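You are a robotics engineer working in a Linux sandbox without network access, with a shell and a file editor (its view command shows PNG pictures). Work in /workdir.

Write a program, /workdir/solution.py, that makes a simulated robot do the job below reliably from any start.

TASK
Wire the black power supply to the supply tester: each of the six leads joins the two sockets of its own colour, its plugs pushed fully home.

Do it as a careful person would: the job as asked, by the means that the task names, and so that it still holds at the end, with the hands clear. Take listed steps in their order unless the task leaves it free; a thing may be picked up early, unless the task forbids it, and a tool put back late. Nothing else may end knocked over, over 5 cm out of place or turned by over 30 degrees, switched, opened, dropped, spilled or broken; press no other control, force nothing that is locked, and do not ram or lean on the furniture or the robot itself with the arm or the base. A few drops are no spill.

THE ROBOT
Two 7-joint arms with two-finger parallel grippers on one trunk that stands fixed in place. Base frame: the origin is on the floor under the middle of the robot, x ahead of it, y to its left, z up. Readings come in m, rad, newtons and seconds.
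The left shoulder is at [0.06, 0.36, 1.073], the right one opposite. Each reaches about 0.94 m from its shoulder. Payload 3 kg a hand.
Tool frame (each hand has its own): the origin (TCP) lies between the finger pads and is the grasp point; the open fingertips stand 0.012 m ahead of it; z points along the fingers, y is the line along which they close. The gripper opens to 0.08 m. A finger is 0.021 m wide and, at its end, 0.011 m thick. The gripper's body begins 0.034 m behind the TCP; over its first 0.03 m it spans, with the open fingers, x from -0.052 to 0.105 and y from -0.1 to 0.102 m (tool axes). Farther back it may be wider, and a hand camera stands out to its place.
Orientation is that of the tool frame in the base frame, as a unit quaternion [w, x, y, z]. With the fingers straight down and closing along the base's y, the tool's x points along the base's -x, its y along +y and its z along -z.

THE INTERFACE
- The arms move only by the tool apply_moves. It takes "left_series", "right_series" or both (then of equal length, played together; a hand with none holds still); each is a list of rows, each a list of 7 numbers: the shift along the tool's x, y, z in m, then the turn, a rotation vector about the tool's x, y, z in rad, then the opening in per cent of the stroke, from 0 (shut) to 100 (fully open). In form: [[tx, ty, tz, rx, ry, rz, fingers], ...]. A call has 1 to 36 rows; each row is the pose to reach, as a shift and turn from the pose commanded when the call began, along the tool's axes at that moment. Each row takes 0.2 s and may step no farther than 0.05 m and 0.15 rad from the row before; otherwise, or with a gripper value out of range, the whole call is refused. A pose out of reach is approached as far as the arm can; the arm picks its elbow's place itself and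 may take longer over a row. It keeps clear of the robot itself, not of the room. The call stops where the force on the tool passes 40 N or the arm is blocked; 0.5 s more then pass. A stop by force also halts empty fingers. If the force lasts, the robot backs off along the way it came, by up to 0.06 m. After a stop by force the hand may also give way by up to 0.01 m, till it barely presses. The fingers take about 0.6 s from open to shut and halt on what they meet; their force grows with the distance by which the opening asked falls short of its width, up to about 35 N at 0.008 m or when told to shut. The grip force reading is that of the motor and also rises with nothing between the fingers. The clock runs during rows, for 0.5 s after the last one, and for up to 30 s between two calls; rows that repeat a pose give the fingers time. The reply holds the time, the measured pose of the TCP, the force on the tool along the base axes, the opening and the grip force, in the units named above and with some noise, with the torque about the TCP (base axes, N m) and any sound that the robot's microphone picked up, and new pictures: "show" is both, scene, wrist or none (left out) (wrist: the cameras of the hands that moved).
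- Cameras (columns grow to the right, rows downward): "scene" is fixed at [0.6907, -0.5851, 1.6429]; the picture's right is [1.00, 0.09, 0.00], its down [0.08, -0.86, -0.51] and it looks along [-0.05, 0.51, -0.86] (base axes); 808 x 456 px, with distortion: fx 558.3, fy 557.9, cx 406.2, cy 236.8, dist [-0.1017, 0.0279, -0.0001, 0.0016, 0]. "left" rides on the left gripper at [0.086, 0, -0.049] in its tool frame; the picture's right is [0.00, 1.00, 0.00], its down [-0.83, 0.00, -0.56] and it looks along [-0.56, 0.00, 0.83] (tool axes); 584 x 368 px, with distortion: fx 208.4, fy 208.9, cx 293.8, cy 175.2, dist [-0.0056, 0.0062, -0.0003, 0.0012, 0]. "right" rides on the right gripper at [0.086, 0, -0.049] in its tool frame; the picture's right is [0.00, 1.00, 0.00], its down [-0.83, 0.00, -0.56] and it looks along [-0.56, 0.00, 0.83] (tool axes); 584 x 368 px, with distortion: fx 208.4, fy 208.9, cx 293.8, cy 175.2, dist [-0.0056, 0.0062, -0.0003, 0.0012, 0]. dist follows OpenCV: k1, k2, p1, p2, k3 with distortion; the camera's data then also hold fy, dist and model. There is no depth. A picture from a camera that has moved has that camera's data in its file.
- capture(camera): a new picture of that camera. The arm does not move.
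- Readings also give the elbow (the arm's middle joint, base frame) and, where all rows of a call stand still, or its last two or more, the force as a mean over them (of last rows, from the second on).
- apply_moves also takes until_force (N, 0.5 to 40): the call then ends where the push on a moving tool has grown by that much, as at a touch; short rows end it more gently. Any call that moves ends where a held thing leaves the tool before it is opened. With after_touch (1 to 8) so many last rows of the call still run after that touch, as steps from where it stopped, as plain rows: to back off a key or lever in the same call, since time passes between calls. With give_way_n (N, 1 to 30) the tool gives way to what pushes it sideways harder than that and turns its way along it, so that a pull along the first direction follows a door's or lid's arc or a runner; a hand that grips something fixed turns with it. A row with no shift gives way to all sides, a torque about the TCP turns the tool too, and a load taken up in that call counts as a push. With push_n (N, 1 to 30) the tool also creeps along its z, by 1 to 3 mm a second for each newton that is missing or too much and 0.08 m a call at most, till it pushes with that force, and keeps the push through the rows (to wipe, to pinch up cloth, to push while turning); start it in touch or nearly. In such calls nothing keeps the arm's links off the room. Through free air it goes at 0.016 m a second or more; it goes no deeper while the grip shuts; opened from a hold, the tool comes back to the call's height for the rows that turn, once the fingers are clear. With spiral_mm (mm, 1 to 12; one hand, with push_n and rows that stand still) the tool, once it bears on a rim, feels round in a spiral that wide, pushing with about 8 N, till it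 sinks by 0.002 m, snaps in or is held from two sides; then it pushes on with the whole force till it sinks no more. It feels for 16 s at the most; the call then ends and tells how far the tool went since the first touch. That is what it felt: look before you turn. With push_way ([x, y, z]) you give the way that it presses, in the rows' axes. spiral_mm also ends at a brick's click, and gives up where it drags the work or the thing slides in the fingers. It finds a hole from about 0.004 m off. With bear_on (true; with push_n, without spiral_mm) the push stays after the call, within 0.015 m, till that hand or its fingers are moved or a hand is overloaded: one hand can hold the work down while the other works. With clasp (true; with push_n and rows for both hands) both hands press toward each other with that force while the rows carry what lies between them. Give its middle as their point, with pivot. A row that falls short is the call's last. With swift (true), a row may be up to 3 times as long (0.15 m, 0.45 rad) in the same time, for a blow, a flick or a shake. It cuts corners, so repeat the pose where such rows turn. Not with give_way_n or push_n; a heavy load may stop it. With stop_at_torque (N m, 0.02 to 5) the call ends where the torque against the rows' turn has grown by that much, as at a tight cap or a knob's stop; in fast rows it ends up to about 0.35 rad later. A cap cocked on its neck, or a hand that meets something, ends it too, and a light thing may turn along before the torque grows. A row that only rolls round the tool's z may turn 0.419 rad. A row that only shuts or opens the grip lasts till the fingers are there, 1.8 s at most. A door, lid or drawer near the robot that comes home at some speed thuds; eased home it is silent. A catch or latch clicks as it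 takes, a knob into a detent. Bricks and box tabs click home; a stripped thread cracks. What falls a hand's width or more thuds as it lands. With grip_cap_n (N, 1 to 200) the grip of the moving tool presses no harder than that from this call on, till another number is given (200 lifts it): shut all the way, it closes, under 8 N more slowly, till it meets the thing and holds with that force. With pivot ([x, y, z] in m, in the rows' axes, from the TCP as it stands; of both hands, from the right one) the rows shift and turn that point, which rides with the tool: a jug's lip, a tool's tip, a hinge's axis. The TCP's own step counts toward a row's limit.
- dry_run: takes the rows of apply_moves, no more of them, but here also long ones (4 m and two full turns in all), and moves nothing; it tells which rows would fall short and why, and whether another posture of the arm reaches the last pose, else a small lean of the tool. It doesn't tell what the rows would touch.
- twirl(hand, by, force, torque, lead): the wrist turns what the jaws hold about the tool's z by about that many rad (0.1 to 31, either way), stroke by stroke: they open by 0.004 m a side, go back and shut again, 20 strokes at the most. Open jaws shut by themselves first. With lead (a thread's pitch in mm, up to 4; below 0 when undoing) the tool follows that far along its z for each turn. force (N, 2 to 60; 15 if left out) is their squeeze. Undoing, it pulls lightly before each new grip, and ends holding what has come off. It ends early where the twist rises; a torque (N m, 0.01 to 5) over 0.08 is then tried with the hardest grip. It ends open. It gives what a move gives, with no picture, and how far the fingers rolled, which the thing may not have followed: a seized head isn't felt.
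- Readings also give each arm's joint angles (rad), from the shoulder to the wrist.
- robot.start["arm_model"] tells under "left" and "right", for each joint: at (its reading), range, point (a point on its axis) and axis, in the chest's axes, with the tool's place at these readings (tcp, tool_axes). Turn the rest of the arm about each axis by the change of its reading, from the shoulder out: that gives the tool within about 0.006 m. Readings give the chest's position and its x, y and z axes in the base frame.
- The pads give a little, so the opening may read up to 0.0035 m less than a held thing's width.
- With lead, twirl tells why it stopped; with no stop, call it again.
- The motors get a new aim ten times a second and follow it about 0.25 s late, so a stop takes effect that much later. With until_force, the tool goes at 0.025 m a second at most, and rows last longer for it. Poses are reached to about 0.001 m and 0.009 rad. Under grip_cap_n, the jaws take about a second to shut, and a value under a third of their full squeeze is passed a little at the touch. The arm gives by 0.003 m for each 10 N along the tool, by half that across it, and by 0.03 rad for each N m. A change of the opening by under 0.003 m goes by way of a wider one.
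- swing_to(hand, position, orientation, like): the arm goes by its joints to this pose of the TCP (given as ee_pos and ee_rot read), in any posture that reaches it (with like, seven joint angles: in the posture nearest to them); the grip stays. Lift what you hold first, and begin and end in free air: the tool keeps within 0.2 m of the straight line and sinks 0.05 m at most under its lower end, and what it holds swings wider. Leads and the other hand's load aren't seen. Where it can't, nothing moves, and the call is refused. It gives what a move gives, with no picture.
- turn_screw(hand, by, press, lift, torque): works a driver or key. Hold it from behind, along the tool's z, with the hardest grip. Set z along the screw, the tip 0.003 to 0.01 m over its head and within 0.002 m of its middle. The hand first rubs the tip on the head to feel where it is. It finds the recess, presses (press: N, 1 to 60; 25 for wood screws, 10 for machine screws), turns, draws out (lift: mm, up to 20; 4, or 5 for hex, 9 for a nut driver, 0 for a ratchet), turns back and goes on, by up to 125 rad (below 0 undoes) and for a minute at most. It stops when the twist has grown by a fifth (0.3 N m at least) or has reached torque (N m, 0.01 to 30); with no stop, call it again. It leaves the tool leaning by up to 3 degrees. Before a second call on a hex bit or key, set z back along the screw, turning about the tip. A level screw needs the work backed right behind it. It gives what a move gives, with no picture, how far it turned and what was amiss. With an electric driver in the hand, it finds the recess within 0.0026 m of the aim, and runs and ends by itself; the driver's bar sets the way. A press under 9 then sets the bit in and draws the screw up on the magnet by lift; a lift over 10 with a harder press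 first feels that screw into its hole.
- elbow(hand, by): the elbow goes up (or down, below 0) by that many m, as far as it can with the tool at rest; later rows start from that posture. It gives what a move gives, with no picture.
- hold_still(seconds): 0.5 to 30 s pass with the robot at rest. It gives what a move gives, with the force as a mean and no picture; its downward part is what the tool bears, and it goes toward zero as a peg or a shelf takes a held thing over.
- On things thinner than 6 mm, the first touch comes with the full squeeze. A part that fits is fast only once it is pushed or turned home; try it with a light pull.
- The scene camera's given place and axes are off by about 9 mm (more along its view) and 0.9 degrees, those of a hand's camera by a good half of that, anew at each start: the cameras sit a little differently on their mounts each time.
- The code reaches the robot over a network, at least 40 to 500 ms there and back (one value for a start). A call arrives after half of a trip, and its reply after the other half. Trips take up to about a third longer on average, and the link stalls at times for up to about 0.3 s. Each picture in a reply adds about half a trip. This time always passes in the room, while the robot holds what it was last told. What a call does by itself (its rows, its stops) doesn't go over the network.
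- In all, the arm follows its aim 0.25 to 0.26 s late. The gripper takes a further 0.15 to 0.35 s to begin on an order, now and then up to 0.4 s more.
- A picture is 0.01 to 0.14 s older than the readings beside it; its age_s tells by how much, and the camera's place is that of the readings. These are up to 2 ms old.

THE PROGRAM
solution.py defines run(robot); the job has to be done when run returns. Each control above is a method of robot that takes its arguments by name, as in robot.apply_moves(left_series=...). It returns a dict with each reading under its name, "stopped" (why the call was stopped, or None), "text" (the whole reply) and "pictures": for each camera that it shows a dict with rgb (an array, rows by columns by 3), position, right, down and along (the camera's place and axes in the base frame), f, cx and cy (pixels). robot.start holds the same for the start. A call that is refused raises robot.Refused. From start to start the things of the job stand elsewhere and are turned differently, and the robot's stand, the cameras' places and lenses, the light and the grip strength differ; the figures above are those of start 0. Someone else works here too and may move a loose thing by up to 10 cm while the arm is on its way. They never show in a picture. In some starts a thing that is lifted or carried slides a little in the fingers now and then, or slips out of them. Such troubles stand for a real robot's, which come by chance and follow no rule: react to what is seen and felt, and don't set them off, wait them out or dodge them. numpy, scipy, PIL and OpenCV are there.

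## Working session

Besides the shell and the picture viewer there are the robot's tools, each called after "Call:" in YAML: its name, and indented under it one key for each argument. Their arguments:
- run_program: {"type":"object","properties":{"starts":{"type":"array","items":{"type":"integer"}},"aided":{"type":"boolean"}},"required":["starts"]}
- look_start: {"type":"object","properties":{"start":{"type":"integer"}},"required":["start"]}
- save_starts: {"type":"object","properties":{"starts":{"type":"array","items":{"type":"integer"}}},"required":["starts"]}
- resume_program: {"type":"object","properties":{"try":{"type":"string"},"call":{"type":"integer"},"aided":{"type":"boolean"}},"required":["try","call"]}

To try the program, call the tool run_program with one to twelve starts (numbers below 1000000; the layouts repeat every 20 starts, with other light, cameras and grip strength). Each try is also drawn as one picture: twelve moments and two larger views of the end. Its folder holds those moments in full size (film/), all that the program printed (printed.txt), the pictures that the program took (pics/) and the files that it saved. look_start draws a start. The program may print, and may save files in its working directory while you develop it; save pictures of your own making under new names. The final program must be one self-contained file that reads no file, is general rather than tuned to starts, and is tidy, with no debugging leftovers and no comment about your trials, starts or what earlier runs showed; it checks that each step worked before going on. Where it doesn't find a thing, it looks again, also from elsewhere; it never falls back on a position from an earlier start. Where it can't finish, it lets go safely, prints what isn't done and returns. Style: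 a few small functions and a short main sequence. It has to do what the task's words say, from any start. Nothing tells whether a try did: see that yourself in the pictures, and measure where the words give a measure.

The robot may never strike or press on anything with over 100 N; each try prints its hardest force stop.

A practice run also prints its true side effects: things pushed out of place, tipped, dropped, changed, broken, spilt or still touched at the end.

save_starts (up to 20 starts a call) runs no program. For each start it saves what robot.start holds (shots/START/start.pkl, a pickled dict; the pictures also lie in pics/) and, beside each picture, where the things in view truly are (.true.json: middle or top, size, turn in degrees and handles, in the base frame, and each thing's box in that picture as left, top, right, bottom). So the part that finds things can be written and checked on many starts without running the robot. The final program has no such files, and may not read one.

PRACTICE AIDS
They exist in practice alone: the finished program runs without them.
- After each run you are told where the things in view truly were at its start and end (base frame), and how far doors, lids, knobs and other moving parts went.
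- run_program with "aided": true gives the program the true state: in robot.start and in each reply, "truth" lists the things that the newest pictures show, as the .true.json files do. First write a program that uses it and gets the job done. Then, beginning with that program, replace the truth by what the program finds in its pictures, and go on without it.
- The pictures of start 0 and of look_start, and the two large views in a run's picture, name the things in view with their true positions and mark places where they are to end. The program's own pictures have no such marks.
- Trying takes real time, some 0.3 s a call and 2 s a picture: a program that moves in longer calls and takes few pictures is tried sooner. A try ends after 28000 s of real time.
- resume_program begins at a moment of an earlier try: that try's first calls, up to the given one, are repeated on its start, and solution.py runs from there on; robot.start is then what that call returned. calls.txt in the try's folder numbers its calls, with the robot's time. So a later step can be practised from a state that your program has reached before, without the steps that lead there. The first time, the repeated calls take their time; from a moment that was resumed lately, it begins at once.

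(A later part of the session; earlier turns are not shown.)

```bash
cd /workdir && ls -la . src dev && wc -l src/* && cat src/a_head.py src/b_arm.py src/c_view.py
```

```text
.:
total 96
drwxr-xr-x  9 agent agent  4096 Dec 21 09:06 .
drwxr-xr-x 22 root  root   4096 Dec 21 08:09 ..
drwxr-xr-x  2 agent agent  4096 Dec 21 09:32 dev
drwxr-xr-x  2 agent agent  4096 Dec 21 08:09 pics
drwxr-xr-x 12 agent agent  4096 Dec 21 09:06 runs
drwxr-xr-x 22 agent agent  4096 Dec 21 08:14 shots
-rw-r--r--  1 agent agent 57426 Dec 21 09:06 solution.py
drwxr-xr-x  2 agent agent  4096 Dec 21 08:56 src
drwxr-xr-x  3 agent agent  4096 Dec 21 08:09 start0
drwxr-xr-x  2 agent agent  4096 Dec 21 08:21 v

dev:
total 128
drwxr-xr-x 2 agent agent 4096 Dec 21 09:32 .
drwxr-xr-x 9 agent agent 4096 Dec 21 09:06 ..
-rw-r--r-- 1 agent agent 2952 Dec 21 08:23 base.py
-rw-r--r-- 1 agent agent 1177 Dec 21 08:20 cam.py
-rw-r--r-- 1 agent agent  839 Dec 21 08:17 e1.py
-rw-r--r-- 1 agent agent 1694 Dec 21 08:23 e2.py
-rw-r--r-- 1 agent agent  894 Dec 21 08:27 e3.py
-rw-r--r-- 1 agent agent 1674 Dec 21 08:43 e4.py
-rw-r--r-- 1 agent agent 2340 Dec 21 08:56 hook.py
-rw-r--r-- 1 agent agent 1477 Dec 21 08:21 kin.py
-rw-r--r-- 1 agent agent 1633 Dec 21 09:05 lib.py
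-rw-r--r-- 1 agent agent  915 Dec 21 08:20 m1.py
-rw-r--r-- 1 agent agent 2266 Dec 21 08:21 m2.py
-rw-r--r-- 1 agent agent 1219 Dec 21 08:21 m3.py
-rw-r--r-- 1 agent agent 1459 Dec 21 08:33 m4.py
-rw-r--r-- 1 agent agent  802 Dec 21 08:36 m5.py
-rwxr-xr-x 1 agent agent   75 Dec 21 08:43 mk
-rw-r--r-- 1 agent agent  664 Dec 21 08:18 mont.py
-rwxr-xr-x 1 agent agent  185 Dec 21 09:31 n
-rw-r--r-- 1 agent agent 3362 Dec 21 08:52 panels.pkl
-rw-r--r-- 1 agent agent  310 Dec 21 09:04 show.py
-rw-r--r-- 1 agent agent 1075 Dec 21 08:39 t1.py
-rw-r--r-- 1 agent agent  538 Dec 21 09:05 t10.py
-rw-r--r-- 1 agent agent  699 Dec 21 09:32 t11.py
-rw-r--r-- 1 agent agent 1160 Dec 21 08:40 t2.py
-rw-r--r-- 1 agent agent  441 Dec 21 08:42 t3.py
-rw-r--r-- 1 agent agent 1132 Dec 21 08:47 t4.py
-rw-r--r-- 1 agent agent 1128 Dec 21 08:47 t5.py
-rw-r--r-- 1 agent agent  486 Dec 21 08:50 t6.py
-rw-r--r-- 1 agent agent  709 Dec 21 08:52 t7.py
-rw-r--r-- 1 agent agent  387 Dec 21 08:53 t8.py
-rw-r--r-- 1 agent agent  274 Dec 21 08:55 t9.py

src:
total 80
drwxr-xr-x 2 agent agent 4096 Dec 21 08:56 .
drwxr-xr-x 9 agent agent 4096 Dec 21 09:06 ..
-rw-r--r-- 1 agent agent 3962 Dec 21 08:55 a_head.py
-rw-r--r-- 1 agent agent 6374 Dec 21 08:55 b_arm.py
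-rw-r--r-- 1 agent agent 7962 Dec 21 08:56 c_view.py
-rw-r--r-- 1 agent agent 4994 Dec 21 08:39 d_panel.py
-rw-r--r-- 1 agent agent 5460 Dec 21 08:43 e_plug.py
-rw-r--r-- 1 agent agent 5010 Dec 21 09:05 f_bench.py
-rw-r--r-- 1 agent agent 6219 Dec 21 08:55 g_crew.py
-rw-r--r-- 1 agent agent 5198 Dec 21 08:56 h_grasp.py
-rw-r--r-- 1 agent agent 9908 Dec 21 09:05 i_steps.py
  110 src/a_head.py
  131 src/b_arm.py
  153 src/c_view.py
   97 src/d_panel.py
  100 src/e_plug.py
   94 src/f_bench.py
  115 src/g_crew.py
   97 src/h_grasp.py
  215 src/i_steps.py
 1112 total
"""Wire the power supply to the supply tester with six colour-coded leads.

Poses are 4x4 matrices in the base frame. A plug, a socket and a panel have x pointing the way a
plug goes in, y to the left and z up; a plug's origin is the front of its body, so a plug that is
home has the pose of its socket. The hand holds a plug by its sides, leaning back with its camera
ahead, which keeps the palm off the panel and the camera above the device.
"""
import itertools

import cv2
import numpy as np
from scipy import fft
from scipy.optimize import least_squares
from scipy.spatial.transform import Rotation

COLOURS = ("blue", "white", "green", "yellow", "red", "purple")  # the supply's lower row first
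HUES = dict(blue=220, green=135, red=2, yellow=48, purple=272)
MAT_TINT = np.array([0.83, 1.0, 0.95])
BARE, HIDDEN = -1, -2
BENCH_HEIGHT = 0.74  # nominal; measured from the sockets

WIDTH = dict(white=0.045, blue=0.016, green=0.016, red=0.023, yellow=0.020, purple=0.023)
NOSE_HEIGHT = dict(white=0.0085, blue=0.0085, green=0.0085, red=0.006, yellow=0.0085, purple=0.006)
BODY, NOSE, FAN, THICK = 0.024, 0.009, 0.012, 0.015
FRAME_RIM, FRAME_HEIGHT = 0.005, 0.023

# Depth, width and height of each device, and its sockets as (y, z) on the panel.
DEVICES = dict(
    supply=dict(size=(0.14, 0.148, 0.085), sockets=dict(
        white=(0.045, 0.0255), blue=(-0.0115, 0.0255), green=(-0.0525, 0.0255),
        yellow=(0.048, 0.0655), red=(0.0, 0.0655), purple=(-0.048, 0.0655))),
    tester=dict(size=(0.16, 0.286, 0.108), sockets=dict(
        white=(0.1125, 0.0355), blue=(0.0555, 0.0355), yellow=(0.0135, 0.0355),
        red=(-0.0285, 0.0355), green=(-0.0705, 0.0355), purple=(-0.1125, 0.0355))))
TRAY_HEIGHT, WALL = 0.033, 0.17  # the wall's least distance behind the panels

# Points on the palm, the camera and the box opposite it, in the tool frame.
HAND = [((-0.02, 0, 0.018), np.linspace(-0.102, 0.102, 21), (-0.037,)),
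        ((-0.031, 0.031), np.linspace(-0.102, 0.102, 21), (-0.07, -0.11)),
        (np.linspace(0.071, 0.105, 5), (-0.022, 0, 0.022), (-0.04, -0.06, -0.085)),
        ((-0.052, -0.031), (-0.025, 0, 0.025), (-0.034, -0.08))]
CARRY, HOVER, SAFE = 0.095, 0.075, 0.14  # heights of the tool over the bench


class Setback(Exception):
    """A step did not work out; the caller looks again and retries."""


# ---------------------------------------------------------------- geometry

def pose(position=(0, 0, 0), turn=(0, 0, 0)):
    matrix = np.eye(4)
    matrix[:3, :3] = Rotation.from_rotvec(turn).as_matrix()
    matrix[:3, 3] = position
    return matrix


def shift(x=0.0, y=0.0, z=0.0):
    return pose((x, y, z))


def level(position, heading):
    return pose(position, (0, 0, heading))


def heading_of(matrix):
    return np.arctan2(matrix[1, 0], matrix[0, 0])


def vector_of(matrix):
    return np.r_[matrix[:3, 3], Rotation.from_matrix(matrix[:3, :3]).as_rotvec()]


def nudged(matrix, step):
    return matrix @ pose(step[:3], step[3:6])


def raised(matrix, height):
    return shift(z=max(0.0, height - matrix[2, 3])) @ matrix


def distance(a, b):
    return np.linalg.norm(a[:3, 3] - b[:3, 3])


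def between(a, b):
    return np.linalg.inv(a) @ b


def carry(matrix, points):
    return np.asarray(points, float) @ matrix[:3, :3].T + matrix[:3, 3]


def grid(*axes):
    return np.array(list(itertools.product(*axes)), float)


def lean(tilt, sideways=0.0):
    """The tool pointing down with its camera ahead, leaning back by tilt (degrees)."""
    turn = Rotation.from_euler("XYX", (sideways, -tilt, 180), degrees=True)
    return pose(turn=turn.as_rotvec())


def path(start, end, stride, turn):
    """Evenly spaced poses after start, up to end, at most stride (m) and turn (rad) apart."""
    step = vector_of(between(start, end))
    count = max(1, int(np.ceil(max(np.linalg.norm(step[:3]) / stride, np.linalg.norm(step[3:]) / turn))))
    return [nudged(start, step * k / count) for k in range(1, count + 1)]


# ---------------------------------------------------------------- arms

class Chain:
    """Kinematics of one arm, solved for many poses at once."""

    def __init__(self, start, side):
        model, chest = start["arm_model"][side], np.array(start["chest position"])
        self.zero, self.limits = np.array(model["at"]), np.array(model["range"])
        self.points, self.axes = np.array(model["point"]) + chest, np.array(model["axis"])
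        self.tip, self.tool = np.array(model["tcp"]) + chest, np.array(model["tool_axes"]).T

    def forward(self, joints):
        """Tool position and axes, and the points and axes of the joints, for rows of angles."""
        turn, offset = np.tile(np.eye(3), (len(joints), 1, 1)), np.zeros((len(joints), 3))
        points, axes = [], []
        for point, axis, angle in zip(self.points, self.axes, (joints - self.zero).T):
            points.append(turn @ point + offset)
            axes.append(turn @ axis)
            turn = turn @ Rotation.from_rotvec(np.outer(angle, axis)).as_matrix()
            offset = points[-1] - turn @ point
        return turn @ self.tip + offset, turn @ self.tool, np.stack(points, 1), np.stack(axes, 1)

    def solve(self, goals, joints, rounds=40):
        """Joint angles for each goal, and the room (rad) they leave; below 0 if out of reach."""
        low, high = self.limits.T
        for k in range(rounds):
            tip, tool, points, axes = self.forward(joints)
            twist = Rotation.from_matrix(goals[:, :3, :3] @ tool.transpose(0, 2, 1)).as_rotvec()
            error = np.c_[goals[:, :3, 3] - tip, 0.3 * twist]
            columns = np.concatenate([np.cross(axes, tip[:, None] - points), 0.3 * axes], 2)
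            jacobian = columns.transpose(0, 2, 1)
            inverse = columns @ np.linalg.inv(jacobian @ columns + 1e-4 * np.eye(6))
            ease = 0.2 * (np.exp((low - joints) / 0.25) - np.exp((joints - high) / 0.25))
            ease[:, 2] -= 0.04 * joints[:, 2]
            ease *= k < rounds - 5
            step = ease + (inverse @ (error[..., None] - jacobian @ ease[..., None]))[..., 0]
            step /= np.maximum(1, np.abs(step).max(1, keepdims=True) / 0.3)
            joints = np.clip(joints + step, low, high)
        room = np.minimum(joints - low, high - joints).min(1)
        room = np.minimum(room, joints[:, 3] - 0.5)
        room = np.minimum(room, 1.4 - np.abs(joints[:, 2]))
        return joints, np.where(np.linalg.norm(error, axis=1) < 0.001, room, -1.0)

    def postures(self, goals):
        """Solutions for each goal from each way of twisting the wrist: (goals, ways, ...)."""
        seeds = np.array([[0, 0.7, 0, 1.8, roll, 0.7, spin] for roll, spin in
                          ((-1, -1), (1, -1), (-1, -2.9), (1, 1.4))])
        joints, room = self.solve(np.repeat(goals, len(seeds), 0), np.tile(seeds, (len(goals), 1)))
        return joints.reshape(len(goals), -1, 7), room.reshape(len(goals), -1)

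    def follow(self, joints, poses):
        """Where rows of angles end up along a chain of poses, and the least room on the way."""
        least = np.full(len(joints), np.inf)
        for start, end in zip(poses, poses[1:]):
            for goal in path(start, end, 0.1, 0.3):
                joints, room = self.solve(np.tile(goal, (len(joints), 1, 1)), joints, 12)
                least = np.minimum(least, room)
        return joints, least


class Arm:
    """One arm with its gripper and camera."""

    def __init__(self, robot, side):
        self.robot, self.side, self.reply = robot, side, robot.start
        self.chain = Chain(robot.start, side)
        self.aim, self.opening = self.pose, 0.08
        self.mount = np.zeros(6)
        self.calibrated = False

    def reading(self, name):
        return np.array(self.reply[f"{self.side}_{name}"], float)

    @property
    def pose(self):
        turn = Rotation.from_quat(np.roll(self.reading("ee_rot"), -1))
        return pose(self.reading("ee_pos"), turn.as_rotvec())

    def rows(self, poses):
        fingers = float(np.clip(self.opening / 0.0008, 0, 100))
        return {f"{self.side}_series": [[*vector_of(between(self.aim, p)).tolist(), fingers] for p in poses]}

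    def move(self, *goals, stride=0.04, rest=0, **options):
        """Go through the goals in straight lines; tells whether the last one was commanded."""
        poses = []
        for start, end in zip((self.aim,) + goals, goals):
            poses += path(start, end, stride, min(0.14, 5 * stride + 0.02))
        poses += poses[-1:] * rest
        for first in range(0, len(poses), 36):
            part = poses[first:first + 36]
            self.reply = self.robot.apply_moves(**self.rows(part), **options)
            if self.reply["stopped"] or "push_n" in options:
                self.aim = self.pose
                return False
            self.aim = part[-1]
        return True

    def go(self, *goals, **options):
        if not self.move(*goals, **options):
            raise Setback(f"the {self.side} arm was stopped: {self.reply['stopped']}")

    def settle(self, goal, tolerance=0.0004):
        """Trim away what the joints' friction leaves between the tool and its goal."""
        for _ in range(3):
            error = between(self.pose, goal)
            if np.linalg.norm(error[:3, 3]) < tolerance or np.linalg.norm(error[:3, 3]) > 0.008:
                break
            self.go(self.aim @ error, rest=1)

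    def grip(self, opening):
        self.opening = opening
        self.move(self.aim, rest=2)
        return float(self.reading("width"))

    def swing(self, goal, joints):
        turn = np.roll(Rotation.from_matrix(goal[:3, :3]).as_quat(), 1)
        try:
            self.reply = self.robot.swing_to(hand=self.side, position=goal[:3, 3].tolist(),
                                             orientation=turn.tolist(), like=joints.tolist())
        except self.robot.Refused as refusal:
            raise Setback(f"the {self.side} arm cannot swing there: {refusal}")
        self.aim = self.pose if self.reply["stopped"] else goal

    def look(self, *goals, **options):
        """Go through the goals, come to rest and take a picture."""
        if goals:
            self.go(*goals, **options)
        self.go(self.aim, show="wrist")
        return View(self.reply["pictures"][self.side], self.mount, self.pose, self.reading("width"))


# ---------------------------------------------------------------- pictures

def sample(image, pixels, outside=0):
    maps = np.asarray(pixels, np.float32).reshape(-1, np.shape(pixels)[-2], 2)
    mode = cv2.INTER_LINEAR if image.dtype == np.float32 else cv2.INTER_NEAREST
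    values = cv2.remap(image, maps, None, mode, borderValue=outside)
    return values.reshape(np.shape(pixels)[:-1] + image.shape[2:])


def paint(image, outlines, value=1):
    """Fill the convex hull of each set of pixel positions."""
    for points in outlines:
        hull = cv2.convexHull(np.round(np.clip(points, -3000, 3000) * 16).astype(np.int32))
        cv2.fillConvexPoly(image, hull, value, shift=4)
    return image


def grown(mask, radius):
    size = 2 * int(round(radius)) + 1
    return cv2.dilate(mask.astype(np.uint8), cv2.getStructuringElement(cv2.MORPH_ELLIPSE, (size, size))) > 0


def finger_parts(width):
    """Convex pieces of the two fingers, in the tool frame."""
    parts = []
    for side in (1, -1):
        tip = grid((-0.0105, 0.0105), side * (width / 2 + np.array([0, 0.0145])), (-0.011, 0.012))
        knee = grid((-0.0105, 0.0105), side * (width / 2 + np.array([0.003, 0.027])), (-0.045, -0.024))
        parts += [tip, np.r_[tip[tip[:, 2] < 0], knee]]
    return parts


class View:
    """A picture with its camera, and a label for each pixel: a lead's colour, BARE or HIDDEN."""

    def __init__(self, picture, mount=np.zeros(6), tool=None, width=0.08):
        self.picture, self.mount, self.tool, self.width = picture, mount, tool, float(width)
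        axes = Rotation.from_matrix(np.column_stack([picture[k] for k in ("right", "down", "along")]))
        self.nominal = pose(picture["position"], axes.as_rotvec())
        self.matrix = np.array([[picture["f"], 0, picture["cx"]], [0, picture["fy"], picture["cy"]], [0, 0, 1]])
        self.classify()

    @property
    def camera(self):
        return nudged(self.nominal, self.mount)

    def project(self, points, mount=None):
        camera = self.camera if mount is None else nudged(self.nominal, mount)
        local = (np.asarray(points, float) - camera[:3, 3]) @ camera[:3, :3]
        x, y = (np.clip(local[..., k] / np.maximum(local[..., 2], 1e-4), -2.5, 2.5) for k in (0, 1))
        k1, k2, p1, p2, k3 = self.picture["dist"]
        r = x * x + y * y
        scale = 1 + r * (k1 + r * (k2 + r * k3))
        bent = np.stack([x * scale + 2 * p1 * x * y + p2 * (r + 2 * x * x),
                         y * scale + 2 * p2 * x * y + p1 * (r + 2 * y * y)], -1)
        return bent * self.matrix.diagonal()[:2] + self.matrix[:2, 2]

    def ground(self, pixels, height):
        """Where the rays through the pixels meet a level plane."""
        flat = cv2.undistortPoints(np.asarray(pixels, float).reshape(-1, 1, 2), self.matrix,
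                                   np.array(self.picture["dist"], float)).reshape(-1, 2)
        camera = self.camera
        rays = np.c_[flat, np.ones(len(flat))] @ camera[:3, :3].T
        return camera[:3, 3] + rays * (height - camera[2, 3]) / np.minimum(rays[:, 2:], -1e-3)

    def scale(self, point):
        """Pixels per metre at a point."""
        return self.matrix[0, 0] / max(0.02, between(self.camera, pose(point))[2, 3])

    def gripper_mask(self):
        mask = np.zeros(self.picture["rgb"].shape[:2], np.uint8)
        if self.tool is not None:
            parts = finger_parts(self.width) + finger_parts(self.width + 0.006)
            paint(mask, [self.project(carry(self.tool, part)) for part in parts])
            mask[int(self.project(carry(self.tool, (0.018, 0, -0.036)))[1]) - 3:] = 1
        return mask > 0

    def classify(self):
        """Balance the colours on the grey-green mat, then label the pixels by hue."""
        rgb = cv2.GaussianBlur(self.picture["rgb"].astype(np.float32), (0, 0), 0.6) + 1
        hidden = self.gripper_mask()
        hue, saturation, value = cv2.split(cv2.cvtColor(rgb, cv2.COLOR_RGB2HSV))
        redness = rgb[..., 0] / rgb[..., 1]
        dull = (saturation < 0.3) & (value > 50) & ~hidden & (rgb[..., 2] < 1.08 * rgb[..., 1])
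        floor = np.percentile(redness[dull], 8) if dull.any() else 1
        mat = dull & (redness < floor + 0.05)
        self.rgb = rgb / (np.median(rgb[mat], 0) / MAT_TINT if mat.any() else 128).astype(np.float32)
        hue, saturation, value = cv2.split(cv2.cvtColor(self.rgb, cv2.COLOR_RGB2HSV))
        neutral = (self.rgb[..., 0] > 0.915 * self.rgb[..., 1]) & (saturation < 0.25) & (value > 0.6)
        self.labels = np.full(hue.shape, BARE, np.int16)
        self.labels[grown(~grown(~neutral, 1), 1)] = COLOURS.index("white")
        for colour, middle in HUES.items():
            near = np.abs((hue - middle + 180) % 360 - 180) < (16 if colour in ("red", "yellow") else 26)
            self.labels[near & (saturation > 0.38) & (value > 0.25)] = COLOURS.index(colour)
        self.labels[hidden] = HIDDEN
        self.mat = (np.abs(hue - 160) < 45) & (saturation > 0.1) & (saturation < 0.3) & (value > 0.5) & ~hidden

    def over_mat(self, margin):
        """The pixels within the mat's outline, widened by about margin (m)."""
        solid = np.argwhere(~grown(~self.mat, 4))[:, ::-1]
        outline = paint(np.zeros(self.mat.shape, np.uint8), [solid] if len(solid) else [])
        return grown(outline, 4 + 800 * margin)

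    def mask(self, colour):
        return self.labels == COLOURS.index(colour)

    def edges(self, colour, points, outward, reach):
        """Where a colour ends along each outward direction (px from the point), and if it does."""
        steps = np.arange(-reach - 2, reach + 2.25, 0.5)
        pixels = points[:, None] + steps[:, None] * outward[:, None]
        labels = sample(self.labels, pixels, HIDDEN)
        inside = (labels == COLOURS.index(colour)).astype(float)
        count = len(steps) - 8
        drop = sum(inside[:, k:k + count] - inside[:, 8 - k:8 - k + count] for k in range(4)) / 4
        best = np.argmax(drop - 0.25 * np.abs(steps[4:-4]) / reach, 1)
        window = best[:, None] + np.arange(9)
        rgb = np.take_along_axis(sample(self.rgb, pixels), window[..., None], 1)
        contrast = rgb[:, :2].mean(1) - rgb[:, -2:].mean(1)
        fall = np.maximum(-np.diff(np.einsum("nkc,nc->nk", rgb, contrast), axis=1), 1e-9) ** 2
        offset = (fall * (steps[window[:, 1:]] - 0.25)).sum(1) / fall.sum(1)
        seen = (np.take_along_axis(labels, window, 1) != HIDDEN).all(1)
        return offset, seen & (drop[np.arange(len(best)), best] > 0.7), seen


class Outline:
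    """Model points on a colour's border, matched to the edges that a picture shows there."""

    def __init__(self, view, colour, placed, points, outward, reach):
        self.view, pixels = view, view.project(carry(placed, points))
        offset, found, seen = view.edges(colour, pixels, outward, reach)
        self.points, self.outward, self.seen = points[found], outward[found], seen.sum()
        self.targets = (pixels + offset[:, None] * outward)[found]

    def misfit(self, placed, mount=None):
        return ((self.targets - self.view.project(carry(placed, self.points), mount)) * self.outward).sum(1)


def fit(residuals, spread):
    """Parameters, expected within spread of zero, that minimise the residuals (px) robustly."""
    def cost(x):
        r = residuals(x * spread)
        return np.r_[np.sign(r) * np.sqrt(np.log1p((r / 0.5) ** 2)), x]
    return least_squares(cost, np.zeros(len(spread)), method="lm", diff_step=1e-4, max_nfev=30 * len(spread)).x * spread


def normals(view, points, along, middle):
    """Unit directions in the picture across edges through the points, away from middle."""
    pixels = view.project(points)
    tangent = view.project(points + 0.001 * along) - pixels
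    across = tangent[:, ::-1] * (1, -1) / (np.linalg.norm(tangent, axis=1, keepdims=True) + 1e-9)
    return across * np.sign(((pixels - view.project(middle)) * across).sum(1, keepdims=True))
```

```bash
cd /workdir && cat src/d_panel.py src/e_plug.py
```

```text
# ---------------------------------------------------------------- sockets

def socket_on(device, colour):
    return shift(0, *DEVICES[device]["sockets"][colour])


def frame_points(device, colour, inset=0.0):
    """Points round a socket's coloured frame in the panel's frame, with the edges' directions."""
    half = (WIDTH[colour] / 2 + FRAME_RIM - inset, FRAME_HEIGHT / 2 - inset)
    across = grid((0,), np.linspace(-0.8, 0.8, 6) * half[0], (half[1], -half[1]))
    upright = grid((0,), (half[0], -half[0]), np.linspace(-0.75, 0.75, 4) * half[1])
    along = np.repeat([(0, 1, 0), (0, 0, 1)], (len(across), len(upright)), 0)
    return carry(socket_on(device, colour), np.r_[across, upright]), along


def search_panel(view, device, height):
    """The best guess at a panel from blobs of its colours, and how well its frames match (0 to 1)."""
    spots = []
    for colour in HUES:
        _, _, stats, middles = cv2.connectedComponentsWithStats(view.mask(colour).astype(np.uint8))
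        blobs = middles[1:][(stats[1:, 4] > 8) & (stats[1:, 4] < 5000)]
        y, z = DEVICES[device]["sockets"][colour]
        spots += [(*p[:2], y) for p in (view.ground(blobs, height + z) if len(blobs) else ())]
    if not spots:
        return None, 0.0
    turns = np.radians(np.arange(0, 360, 2.0))
    x, y, side = (np.repeat(column, len(turns)) for column in np.transpose(spots))
    turns = np.tile(turns, len(spots))
    left = np.c_[-np.sin(turns), np.cos(turns), 0 * turns]
    origins = np.c_[x, y, 0 * x + height] - side[:, None] * left
    facing = np.cross(left, view.camera[:3, 3] - origins)[:, 2] > 0.02
    origins, left, turns = origins[facing], left[facing], turns[facing]
    score = np.zeros(len(turns))
    for colour in HUES:
        points = np.r_[frame_points(device, colour, 0.003)[0][::2], frame_points(device, colour, -0.008)[0][::3]]
        world = origins[:, None] + points[:, 1, None] * left[:, None] + points[:, 2, None] * (0, 0, 1)
        mask = cv2.GaussianBlur(view.mask(colour).astype(np.float32), (0, 0), 1)
        hits = np.concatenate([sample(mask, part) for part in np.array_split(view.project(world), 1 + len(turns) // 30000)])
        score += np.minimum(0.7, hits[:, :10].mean(1) - hits[:, 10:].mean(1)) / (0.7 * len(HUES))
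    best = np.argmax(score)
    return level(origins[best], turns[best]), score[best]


def panel_outlines(view, device, panel, filled, reach):
    """The frames' borders in a picture; of a filled socket only the part above its plug."""
    outlines = []
    eye = between(panel, view.camera)[:3, 3]
    for colour, (y, z) in DEVICES[device]["sockets"].items():
        sight = eye - (0, y, z)
        if -sight[0] < 0.22 * np.linalg.norm(sight):
            continue
        points, along = frame_points(device, colour)
        keep = points[:, 2] > (z + THICK / 2 if (device, colour) in filled else -1)
        outward = normals(view, carry(panel, points[keep]), along[keep] @ panel[:3, :3].T, carry(panel, (0, y, z)))
        outlines.append(Outline(view, colour, panel, points[keep], outward, reach))
    return outlines


def moved_panel(panel, step):
    return panel @ level((step[0], step[1], 0), step[2])


def fit_panel(view, device, panel, filled):
    """A panel's pose refined on one picture, and the number of border points that agree."""
    for reach in (6, 3, 2):
        outlines = panel_outlines(view, device, panel, filled, reach)
        if sum(len(o.points) for o in outlines) < 8:
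            return panel, 0
        step = fit(lambda s: np.concatenate([o.misfit(moved_panel(panel, s)) - s[3] for o in outlines]),
                   np.array([0.005, 0.005, 0.01, 0.2]))
        panel = moved_panel(panel, step)
    return panel, sum(int((np.abs(o.misfit(panel)) < 0.8).sum()) for o in outlines)


def fit_mount(views, panels, filled, free_height):
    """Adjust a hand camera's mount and both panels to all views; returns the panels and the error (px)."""
    mount, names = views[0].mount, list(panels)
    own = {(k, name): fit_panel(view, name, panels[name], filled)[0] for k, view in enumerate(views) for name in names}
    spread = np.r_[[0.005] * 3, [0.008] * 3, 0.003 if free_height else 1e-5, 0.2, [0.01, 0.01, 0.03] * len(names)]
    for reach in (4, 4, 2, 2):
        outlines = [(name, outline) for k, view in enumerate(views) for name in names
                    for outline in panel_outlines(view, name, own.pop((k, name), panels[name]), filled, reach)]

        def placed(step):
            return {name: shift(z=step[6]) @ moved_panel(panels[name], step[8 + 3 * k:]) for k, name in enumerate(names)}

        def residuals(step):
            moved = placed(step)
            return np.concatenate([[]] + [o.misfit(moved[name], mount + step[:6]) - step[7] for name, o in outlines])

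        step = fit(residuals, spread)
        errors = np.abs(residuals(step))
        panels = placed(step)
        mount += step[:6]
    return panels, np.median(errors) if len(errors) > 150 else np.inf


# ---------------------------------------------------------------- plugs

def plug_parts(colour):
    """Corners of a plug's body, nose, fan of wires and first stretch of cable."""
    half, nose, cable = WIDTH[colour] / 2, NOSE_HEIGHT[colour] / 2, (-0.0025, 0.0025)
    fan = grid((-BODY,), (0.003 - half, half - 0.003), (-nose / 2, nose / 2))
    return [grid((-BODY, 0), (-half, half), (-THICK / 2, THICK / 2)),
            grid((0, NOSE), (0.002 - half, half - 0.002), (-nose, nose)),
            np.r_[fan, grid((-BODY - FAN,), cable, cable)],
            grid((-BODY - FAN, -BODY - FAN - 0.014), cable, cable)]


def silhouette(view, colour, plug, parts=slice(None)):
    return paint(np.zeros(view.labels.shape, np.uint8),
                 [view.project(carry(plug, part)) for part in plug_parts(colour)[parts]]) > 0


class Matcher:
    """Compares the bench round a spot with a plug lying there at any heading, on a 1 mm grid."""

    SIZE, SLACK = 144, 24
    HEADINGS = np.radians(np.arange(0, 360, 5))

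    def __init__(self, view, colour, spot):
        self.colour, self.spot = COLOURS.index(colour), spot
        x, y = np.meshgrid(*[(np.arange(self.SIZE) - self.SIZE // 2) / 1000] * 2)
        self.pixels = view.project(spot + np.dstack([x, y, 0 * x]))
        eye, parts, templates = view.camera[:3, 3] - spot, plug_parts(colour), []
        blank = np.zeros(x.shape, np.uint8)
        for heading in self.HEADINGS:
            placed = level((0, 0, 0), heading) @ shift(BODY / 2)
            flat = [(eye[:2] + (p[:, :2] - eye[:2]) * eye[2] / (eye[2] - p[:, 2:])) * 1000 + self.SIZE // 2
                    for p in (carry(placed, part) for part in parts)]
            inside, nose, cable = (paint(blank.copy(), shapes) for shapes in (flat, flat[1:2], flat[3:]))
            surround = grown(inside, 3) & (inside == 0) & ~grown(cable, 4)
            inside += nose + cable
            templates.append((0.6 * inside / inside.sum(), 0.4 * surround / surround.sum()))
        self.spectra = np.conj(fft.rfft2(np.float32(templates)))

    def best(self, labels):
        """The score (1 is a perfect match) and the pose of the best match."""
        patch = sample(labels, self.pixels, HIDDEN)
        own = np.float32(patch == self.colour)
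        evidence = fft.rfft2(np.float32([own - (patch == BARE), (patch != HIDDEN) - 2 * own]))
        scores = fft.irfft2((self.spectra * evidence).sum(1))
        offsets = np.arange(-self.SLACK, self.SLACK + 1)
        scores = scores[:, offsets][:, :, offsets]
        k, row, column = np.unravel_index(np.argmax(scores), scores.shape)
        middle = self.spot + np.array([offsets[column], offsets[row], 0]) / 1000
        return scores.max(), level(middle, self.HEADINGS[k]) @ shift(BODY / 2)


def find_plugs(view, colour, height, ignore, count):
    """Up to count plugs of a colour that lie on the bench, as (score, pose), outside the ignored pixels."""
    labels = np.where(ignore, HIDDEN, view.labels).astype(np.int16)
    own = np.float32(labels == COLOURS.index(colour))
    size = view.scale((*view.camera[:2, 3], height)) * min(WIDTH[colour], 0.03)
    blobs = cv2.GaussianBlur(own, (0, 0), 0.3 * size)
    blobs -= 0.7 * cv2.GaussianBlur(np.float32(view.mask(colour)), (0, 0), 1.2 * size)
    matchers, found = [], []
    while len(matchers) < count + 3 and blobs.max() > 0.22:
        at = cv2.minMaxLoc(blobs)[3]
        cv2.circle(blobs, at, int(size), 0, -1)
        matchers.append(Matcher(view, colour, view.ground([at], height + THICK / 2)[0]))
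    while matchers and len(found) < count:
        score, plug = max((matcher.best(labels) for matcher in matchers), key=lambda match: match[0])
        if score < 0.5:
            break
        found.append((score, plug))
        labels[grown(silhouette(view, colour, plug), 1)] = HIDDEN
    return found


def plug_outline(view, colour, plug, others, reach):
    """The border of a plug's body and nose, where no other part of that colour adjoins it."""
    parts, points, outward = plug_parts(colour), [], []
    for k, corners in enumerate(parts[:2]):
        rest = others | silhouette(view, colour, plug, slice(1 - k, 2 - k)) | silhouette(view, colour, plug, slice(2, 4))
        hull = corners[cv2.convexHull(view.project(carry(plug, corners)).astype(np.float32), returnPoints=False)[:, 0]]
        for a, b in zip(hull, np.roll(hull, 1, 0)):
            length = np.linalg.norm(b - a)
            edge = a + np.arange(0.0012, length - 0.001, 0.0012)[:, None] * (b - a) / length
            across = normals(view, carry(plug, edge), plug[:3, :3] @ (b - a) / length, carry(plug, corners.mean(0)))
            clear = sample(rest.astype(np.uint8), view.project(carry(plug, edge)) + 2 * across) == 0
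            points.append(edge[clear])
            outward.append(across[clear])
    return Outline(view, colour, plug, np.concatenate(points), np.concatenate(outward), reach)


def fit_plug(view, colour, plug, spread, others=False, reaches=(5, 3, 2)):
    """A plug's pose refined on its border, and the share of the border that agrees."""
    step = np.zeros(6)
    for reach in reaches:
        outline = plug_outline(view, colour, nudged(plug, step), others, reach)
        if len(outline.points) < 12:
            return plug, 0.0
        step = fit(lambda s: outline.misfit(nudged(plug, s)), np.array(spread))
    return nudged(plug, step), (np.abs(outline.misfit(nudged(plug, step))) < 1).sum() / max(outline.seen, 25)
```

```bash
cd /workdir && cat src/f_bench.py src/g_crew.py
```

```text
# ---------------------------------------------------------------- the bench

class Bench:
    """What is known of the devices, the scrap tray and the plugs that are home."""

    def __init__(self, tester):
        self.panels, self.filled, self.tray = dict(tester=tester), set(), []

    @property
    def frame(self):
        return self.panels["tester"]

    @property
    def height(self):
        return self.frame[2, 3]

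    def local(self, matrix):
        return between(self.frame, matrix)

    def socket(self, device, colour):
        return self.panels[device] @ socket_on(device, colour)

    def missing(self, colour):
        return [device for device in DEVICES if (device, colour) not in self.filled]

    def boxes(self):
        """Everything solid that stands on the bench, as (pose of its foot, size)."""
        boxes = [(panel @ shift(DEVICES[name]["size"][0] / 2), DEVICES[name]["size"]) for name, panel in self.panels.items()]
        for device, colour in self.filled:
            y, z = DEVICES[device]["sockets"][colour]
            boxes.append((self.panels[device] @ shift(-BODY / 2, y), (BODY, WIDTH[colour], z + THICK / 2)))
        return boxes + self.tray

    def clearance(self, tool, opening):
        """How far the hand is from the nearest solid thing."""
        points = carry(tool, np.concatenate([grid(*axes) for axes in HAND] + finger_parts(opening)))
        gaps = [WALL - carry(np.linalg.inv(self.frame), points)[:, 0].max()]
        for foot, size in self.boxes():
            gaps.append((np.abs(carry(np.linalg.inv(foot), points)) - np.multiply(size, (0.5, 0.5, 1))).max(1).min())
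        return min(gaps)

    def track(self, view, device):
        """Follow a device that may have been pushed; tells whether the picture shows its panel."""
        panel, count = fit_panel(view, device, self.panels[device], self.filled)
        if count < 30:
            guess, score = search_panel(view, device, self.height)
            if score > 0.45:
                panel, count = max((panel, count), fit_panel(view, device, guess, self.filled), key=lambda match: match[1])
        note("track", device, count, vector_of(between(self.panels[device], panel))[[0, 1, 5]])
        if count >= 16:
            self.panels[device] = panel
        return count >= 16

    def find_tray(self, view):
        """The tray is the one red thing that is far broader than a plug."""
        radius = 0.022 * view.scale(self.frame[:3, 3])
        broad = grown(~grown(~view.mask("red"), radius), radius) & view.over_mat(0.05)
        spots = carry(self.frame, grid(np.arange(-0.3, 0.1, 0.004), np.arange(-0.5, 0.5, 0.004), (0,)))
        hits = [sample(broad.astype(np.uint8), view.project(spots + (0, 0, z))) > 0 for z in (0.005, TRAY_HEIGHT)]
        if np.all(hits, 0).sum() > 100:
            middle, size, turn = cv2.minAreaRect(np.float32(spots[np.all(hits, 0), :2]))
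            if not self.tray or np.prod(size) > 0.7 * np.prod(self.tray[0][1][:2]):
                self.tray = [(level((*middle, self.height), np.radians(turn)), (*np.add(size, 0.006), TRAY_HEIGHT))]

    def background(self, view, colour):
        """The pixels in which no loose plug of a colour is to be sought."""
        solids = [(foot, size) for foot, size in self.boxes() if size[0] > BODY]
        shapes = [view.project(carry(foot, grid((-0.5, 0.5), (-0.5, 0.5), (0, 1)) * size)) for foot, size in solids]
        mask = paint(np.zeros(view.labels.shape, np.uint8), shapes) > 0
        for device in set(DEVICES) - set(self.missing(colour)):
            mask |= silhouette(view, colour, self.socket(device, colour), slice(0, 3))
        return grown(mask, 2) | ~view.over_mat(0.0 if colour == "white" else 0.02)

    def loose_plugs(self, view, colour):
        """The plugs of a colour that a picture shows lying on the bench."""
        found = find_plugs(view, colour, self.height, self.background(view, colour), len(self.missing(colour)))
        plugs = []
        for k, (score, plug) in enumerate(found):
            twin = silhouette(view, colour, found[1 - k][1]) if len(found) > 1 else False
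            plug, share = fit_plug(view, colour, plug, (0.003, 0.003, 0.0005, 0.03, 0.05, 0.1), twin)
            note("plug", colour, score, share, vector_of(self.local(plug)), truth_error(colour, plug))
            if score + share > 1.05:
                plugs.append(level((*plug[:2, 3], self.height + THICK / 2), heading_of(plug)))
        return plugs

    def shows_home(self, view, device, colour):
        """Whether a plug's body covers the place before its socket; None if that place is hidden."""
        half = WIDTH[colour] / 2 - 0.003
        top = grid(np.linspace(0.003 - BODY, -0.008, 5), np.linspace(-half, half, 5), (THICK / 2,))
        labels = sample(view.labels, view.project(carry(self.socket(device, colour), top)), HIDDEN)
        own, bare = (labels == COLOURS.index(colour)).mean(), (labels == BARE).mean()
        return own > bare if own + bare > 0.5 else None


# ---------------------------------------------------------------- two arms at one bench

class Crew:
    """Both arms; one works over the bench while the other waits by its shoulder."""

    LOOKOUTS = ((0.45, 0.0, 0.0), (0.45, -0.3, 1.2), (0.45, -0.3, -1.2), (0.35, -0.1, 2.4))
    SIGHTS = ((-0.16, 0.05, 0.13, -22, 45), (-0.16, -0.05, 0.13, 22, 45), (-0.15, 0.0, 0.10, 0, 55),
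              (-0.21, 0.05, 0.16, 0, 40), (-0.17, 0.0, 0.22, 0, 25))

    def __init__(self, robot):
        self.arms = [Arm(robot, side) for side in ("left", "right")]
        self.active = None
        pictures = robot.start["pictures"]
        views = [View(pictures[arm.side], arm.mount, arm.pose) for arm in self.arms[::-1]]
        self.bench = Bench(self.find_tester(views + [View(pictures["scene"])]))

    def find_tester(self, views):
        """A first idea of where the tester stands, from the given pictures or else from further ones."""
        arm = self.arms[1]
        more = (arm.look(level((x, y, 1.2), turn) @ pose(turn=(0, np.pi, 0))) for x, y, turn in self.LOOKOUTS)
        for view in itertools.chain(views, more):
            panel, score = search_panel(view, "tester", BENCH_HEIGHT)
            if score > 0.7:
                return panel
        raise Setback("the tester is nowhere to be seen")

    def aloft(self, tool):
        """The tool drawn up and away from the wall, where the arm can swing."""
        back = min(0.0, -0.12 - self.bench.local(tool)[0, 3])
        return pose(back * self.bench.frame[:3, 0]) @ raised(tool, self.bench.height + 0.22)

    def route(self, start, goal):
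        if distance(start, goal) < 0.001:
            return [goal]
        return [raised(tool, self.bench.height + SAFE) for tool in (start, goal)] + [goal]

    def plan(self, poses, arms=None):
        """The arm that best follows a chain of poses, and the posture it must swing to first, if any."""
        options = []
        for arm in sorted(arms or self.arms, key=lambda arm: arm is not self.active):
            entry = self.aloft(poses[0])
            starts, room = (part[0] for part in arm.chain.postures(entry[None]))
            joints, least = arm.chain.follow(starts, [entry, poses[0]])
            ways = list(zip(starts, joints, np.minimum(room, least), [0.1 * (arm is self.active)] * len(starts)))
            if arm is self.active:
                joints, least = arm.chain.follow(arm.reading("joint angles")[None], [arm.aim] + self.route(arm.aim, poses[0]))
                ways.append((None, joints[0], least[0], 0.2))
            ways = [way for way in ways if way[2] > 0.02]
            ahead = arm.chain.follow(np.array([way[1] for way in ways]), poses)[1] if ways else []
            options += [(min(room, least, 0.3) + bonus, arm, start)
                        for (start, _, room, bonus), least in zip(ways, ahead) if least > 0.02]
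            if options and max(option[0] for option in options) > 0.3:
                break
        return max(options, key=lambda option: option[0])[1:] if options else None

    def reachable(self, tools):
        """For each pose, whether some arm reaches it with room to spare."""
        return np.max([arm.chain.postures(np.array(tools))[1].max(1) for arm in self.arms], 0) > 0.08

    def park(self, arm):
        postures = np.array([[turn, -0.8, 0, 2.35, 0, 1.55, -0.8] for turn in np.arange(-0.6, 1.3, 0.1)])
        tips, tools = arm.chain.forward(postures)[:2]
        k = np.argmax(carry(np.linalg.inv(self.bench.frame), tips)[:, 0] < -0.04)
        arm.move(raised(arm.aim, self.bench.height + SAFE), self.aloft(arm.aim))
        arm.swing(pose(tips[k], Rotation.from_matrix(tools[k]).as_rotvec()), postures[k])

    def travel(self, arm, start, goal):
        """Take an arm to a goal, by way of a swing to the start posture if there is one."""
        if arm is not self.active:
            self.park(self.arms[arm is self.arms[0]])
            self.active = arm
        if start is not None:
            arm.move(raised(arm.aim, self.bench.height + SAFE), self.aloft(arm.aim))
            arm.swing(self.aloft(goal), start)
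        arm.go(*self.route(arm.aim, goal))
        note("travel", arm.side, start is not None, distance(arm.pose, goal), arm.reading("joint angles").round(1))
        if distance(arm.pose, goal) > 0.01:
            raise Setback(f"the {arm.side} arm fell short of its goal")

    def approach(self, poses):
        """Bring a suitable arm, its camera measured, to the first pose of a chain; None if none can follow it."""
        plan = self.plan(poses)
        if plan and not plan[0].calibrated:
            self.calibrate(plan[0])
            plan = self.plan(poses)
        if plan:
            self.travel(*plan, poses[0])
            return plan[0]

    def calibrate(self, arm):
        """Look at the panels from several sides to learn how the hand's camera sits."""
        bench, views = self.bench, []
        middle = np.clip(bench.local(pose(arm.chain.points[0]))[1, 3] - 0.45, 0.07, 0.17)
        for x, y, z, turn, tilt in self.SIGHTS:
            goal = bench.frame @ level((x, middle + y, z), np.radians(turn)) @ lean(tilt)
            plan = self.plan([goal], [arm])
            if plan:
                self.travel(*plan, goal)
                views.append(arm.look())
        if len(views) < 2:
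            raise Setback(f"the {arm.side} arm cannot get a look at the panels")
        for device in DEVICES:
            panel, score = max((search_panel(view, device, bench.height) for view in views), key=lambda match: match[1])
            if score > 0.7 or device not in bench.panels and score > 0.4:
                bench.panels[device] = panel
        if len(bench.panels) < len(DEVICES):
            raise Setback("the supply is nowhere to be seen")
        panels, error = fit_mount(views, bench.panels, bench.filled, not any(a.calibrated for a in self.arms))
        note("mount", arm.side, len(views), arm.mount, error, [vector_of(p)[[0, 1, 2, 5]].round(4) for p in panels.values()])
        if error > 0.6:
            arm.mount[:] = 0
            raise Setback(f"the {arm.side} camera's pictures of the panels do not agree")
        bench.panels, arm.calibrated = panels, True
```

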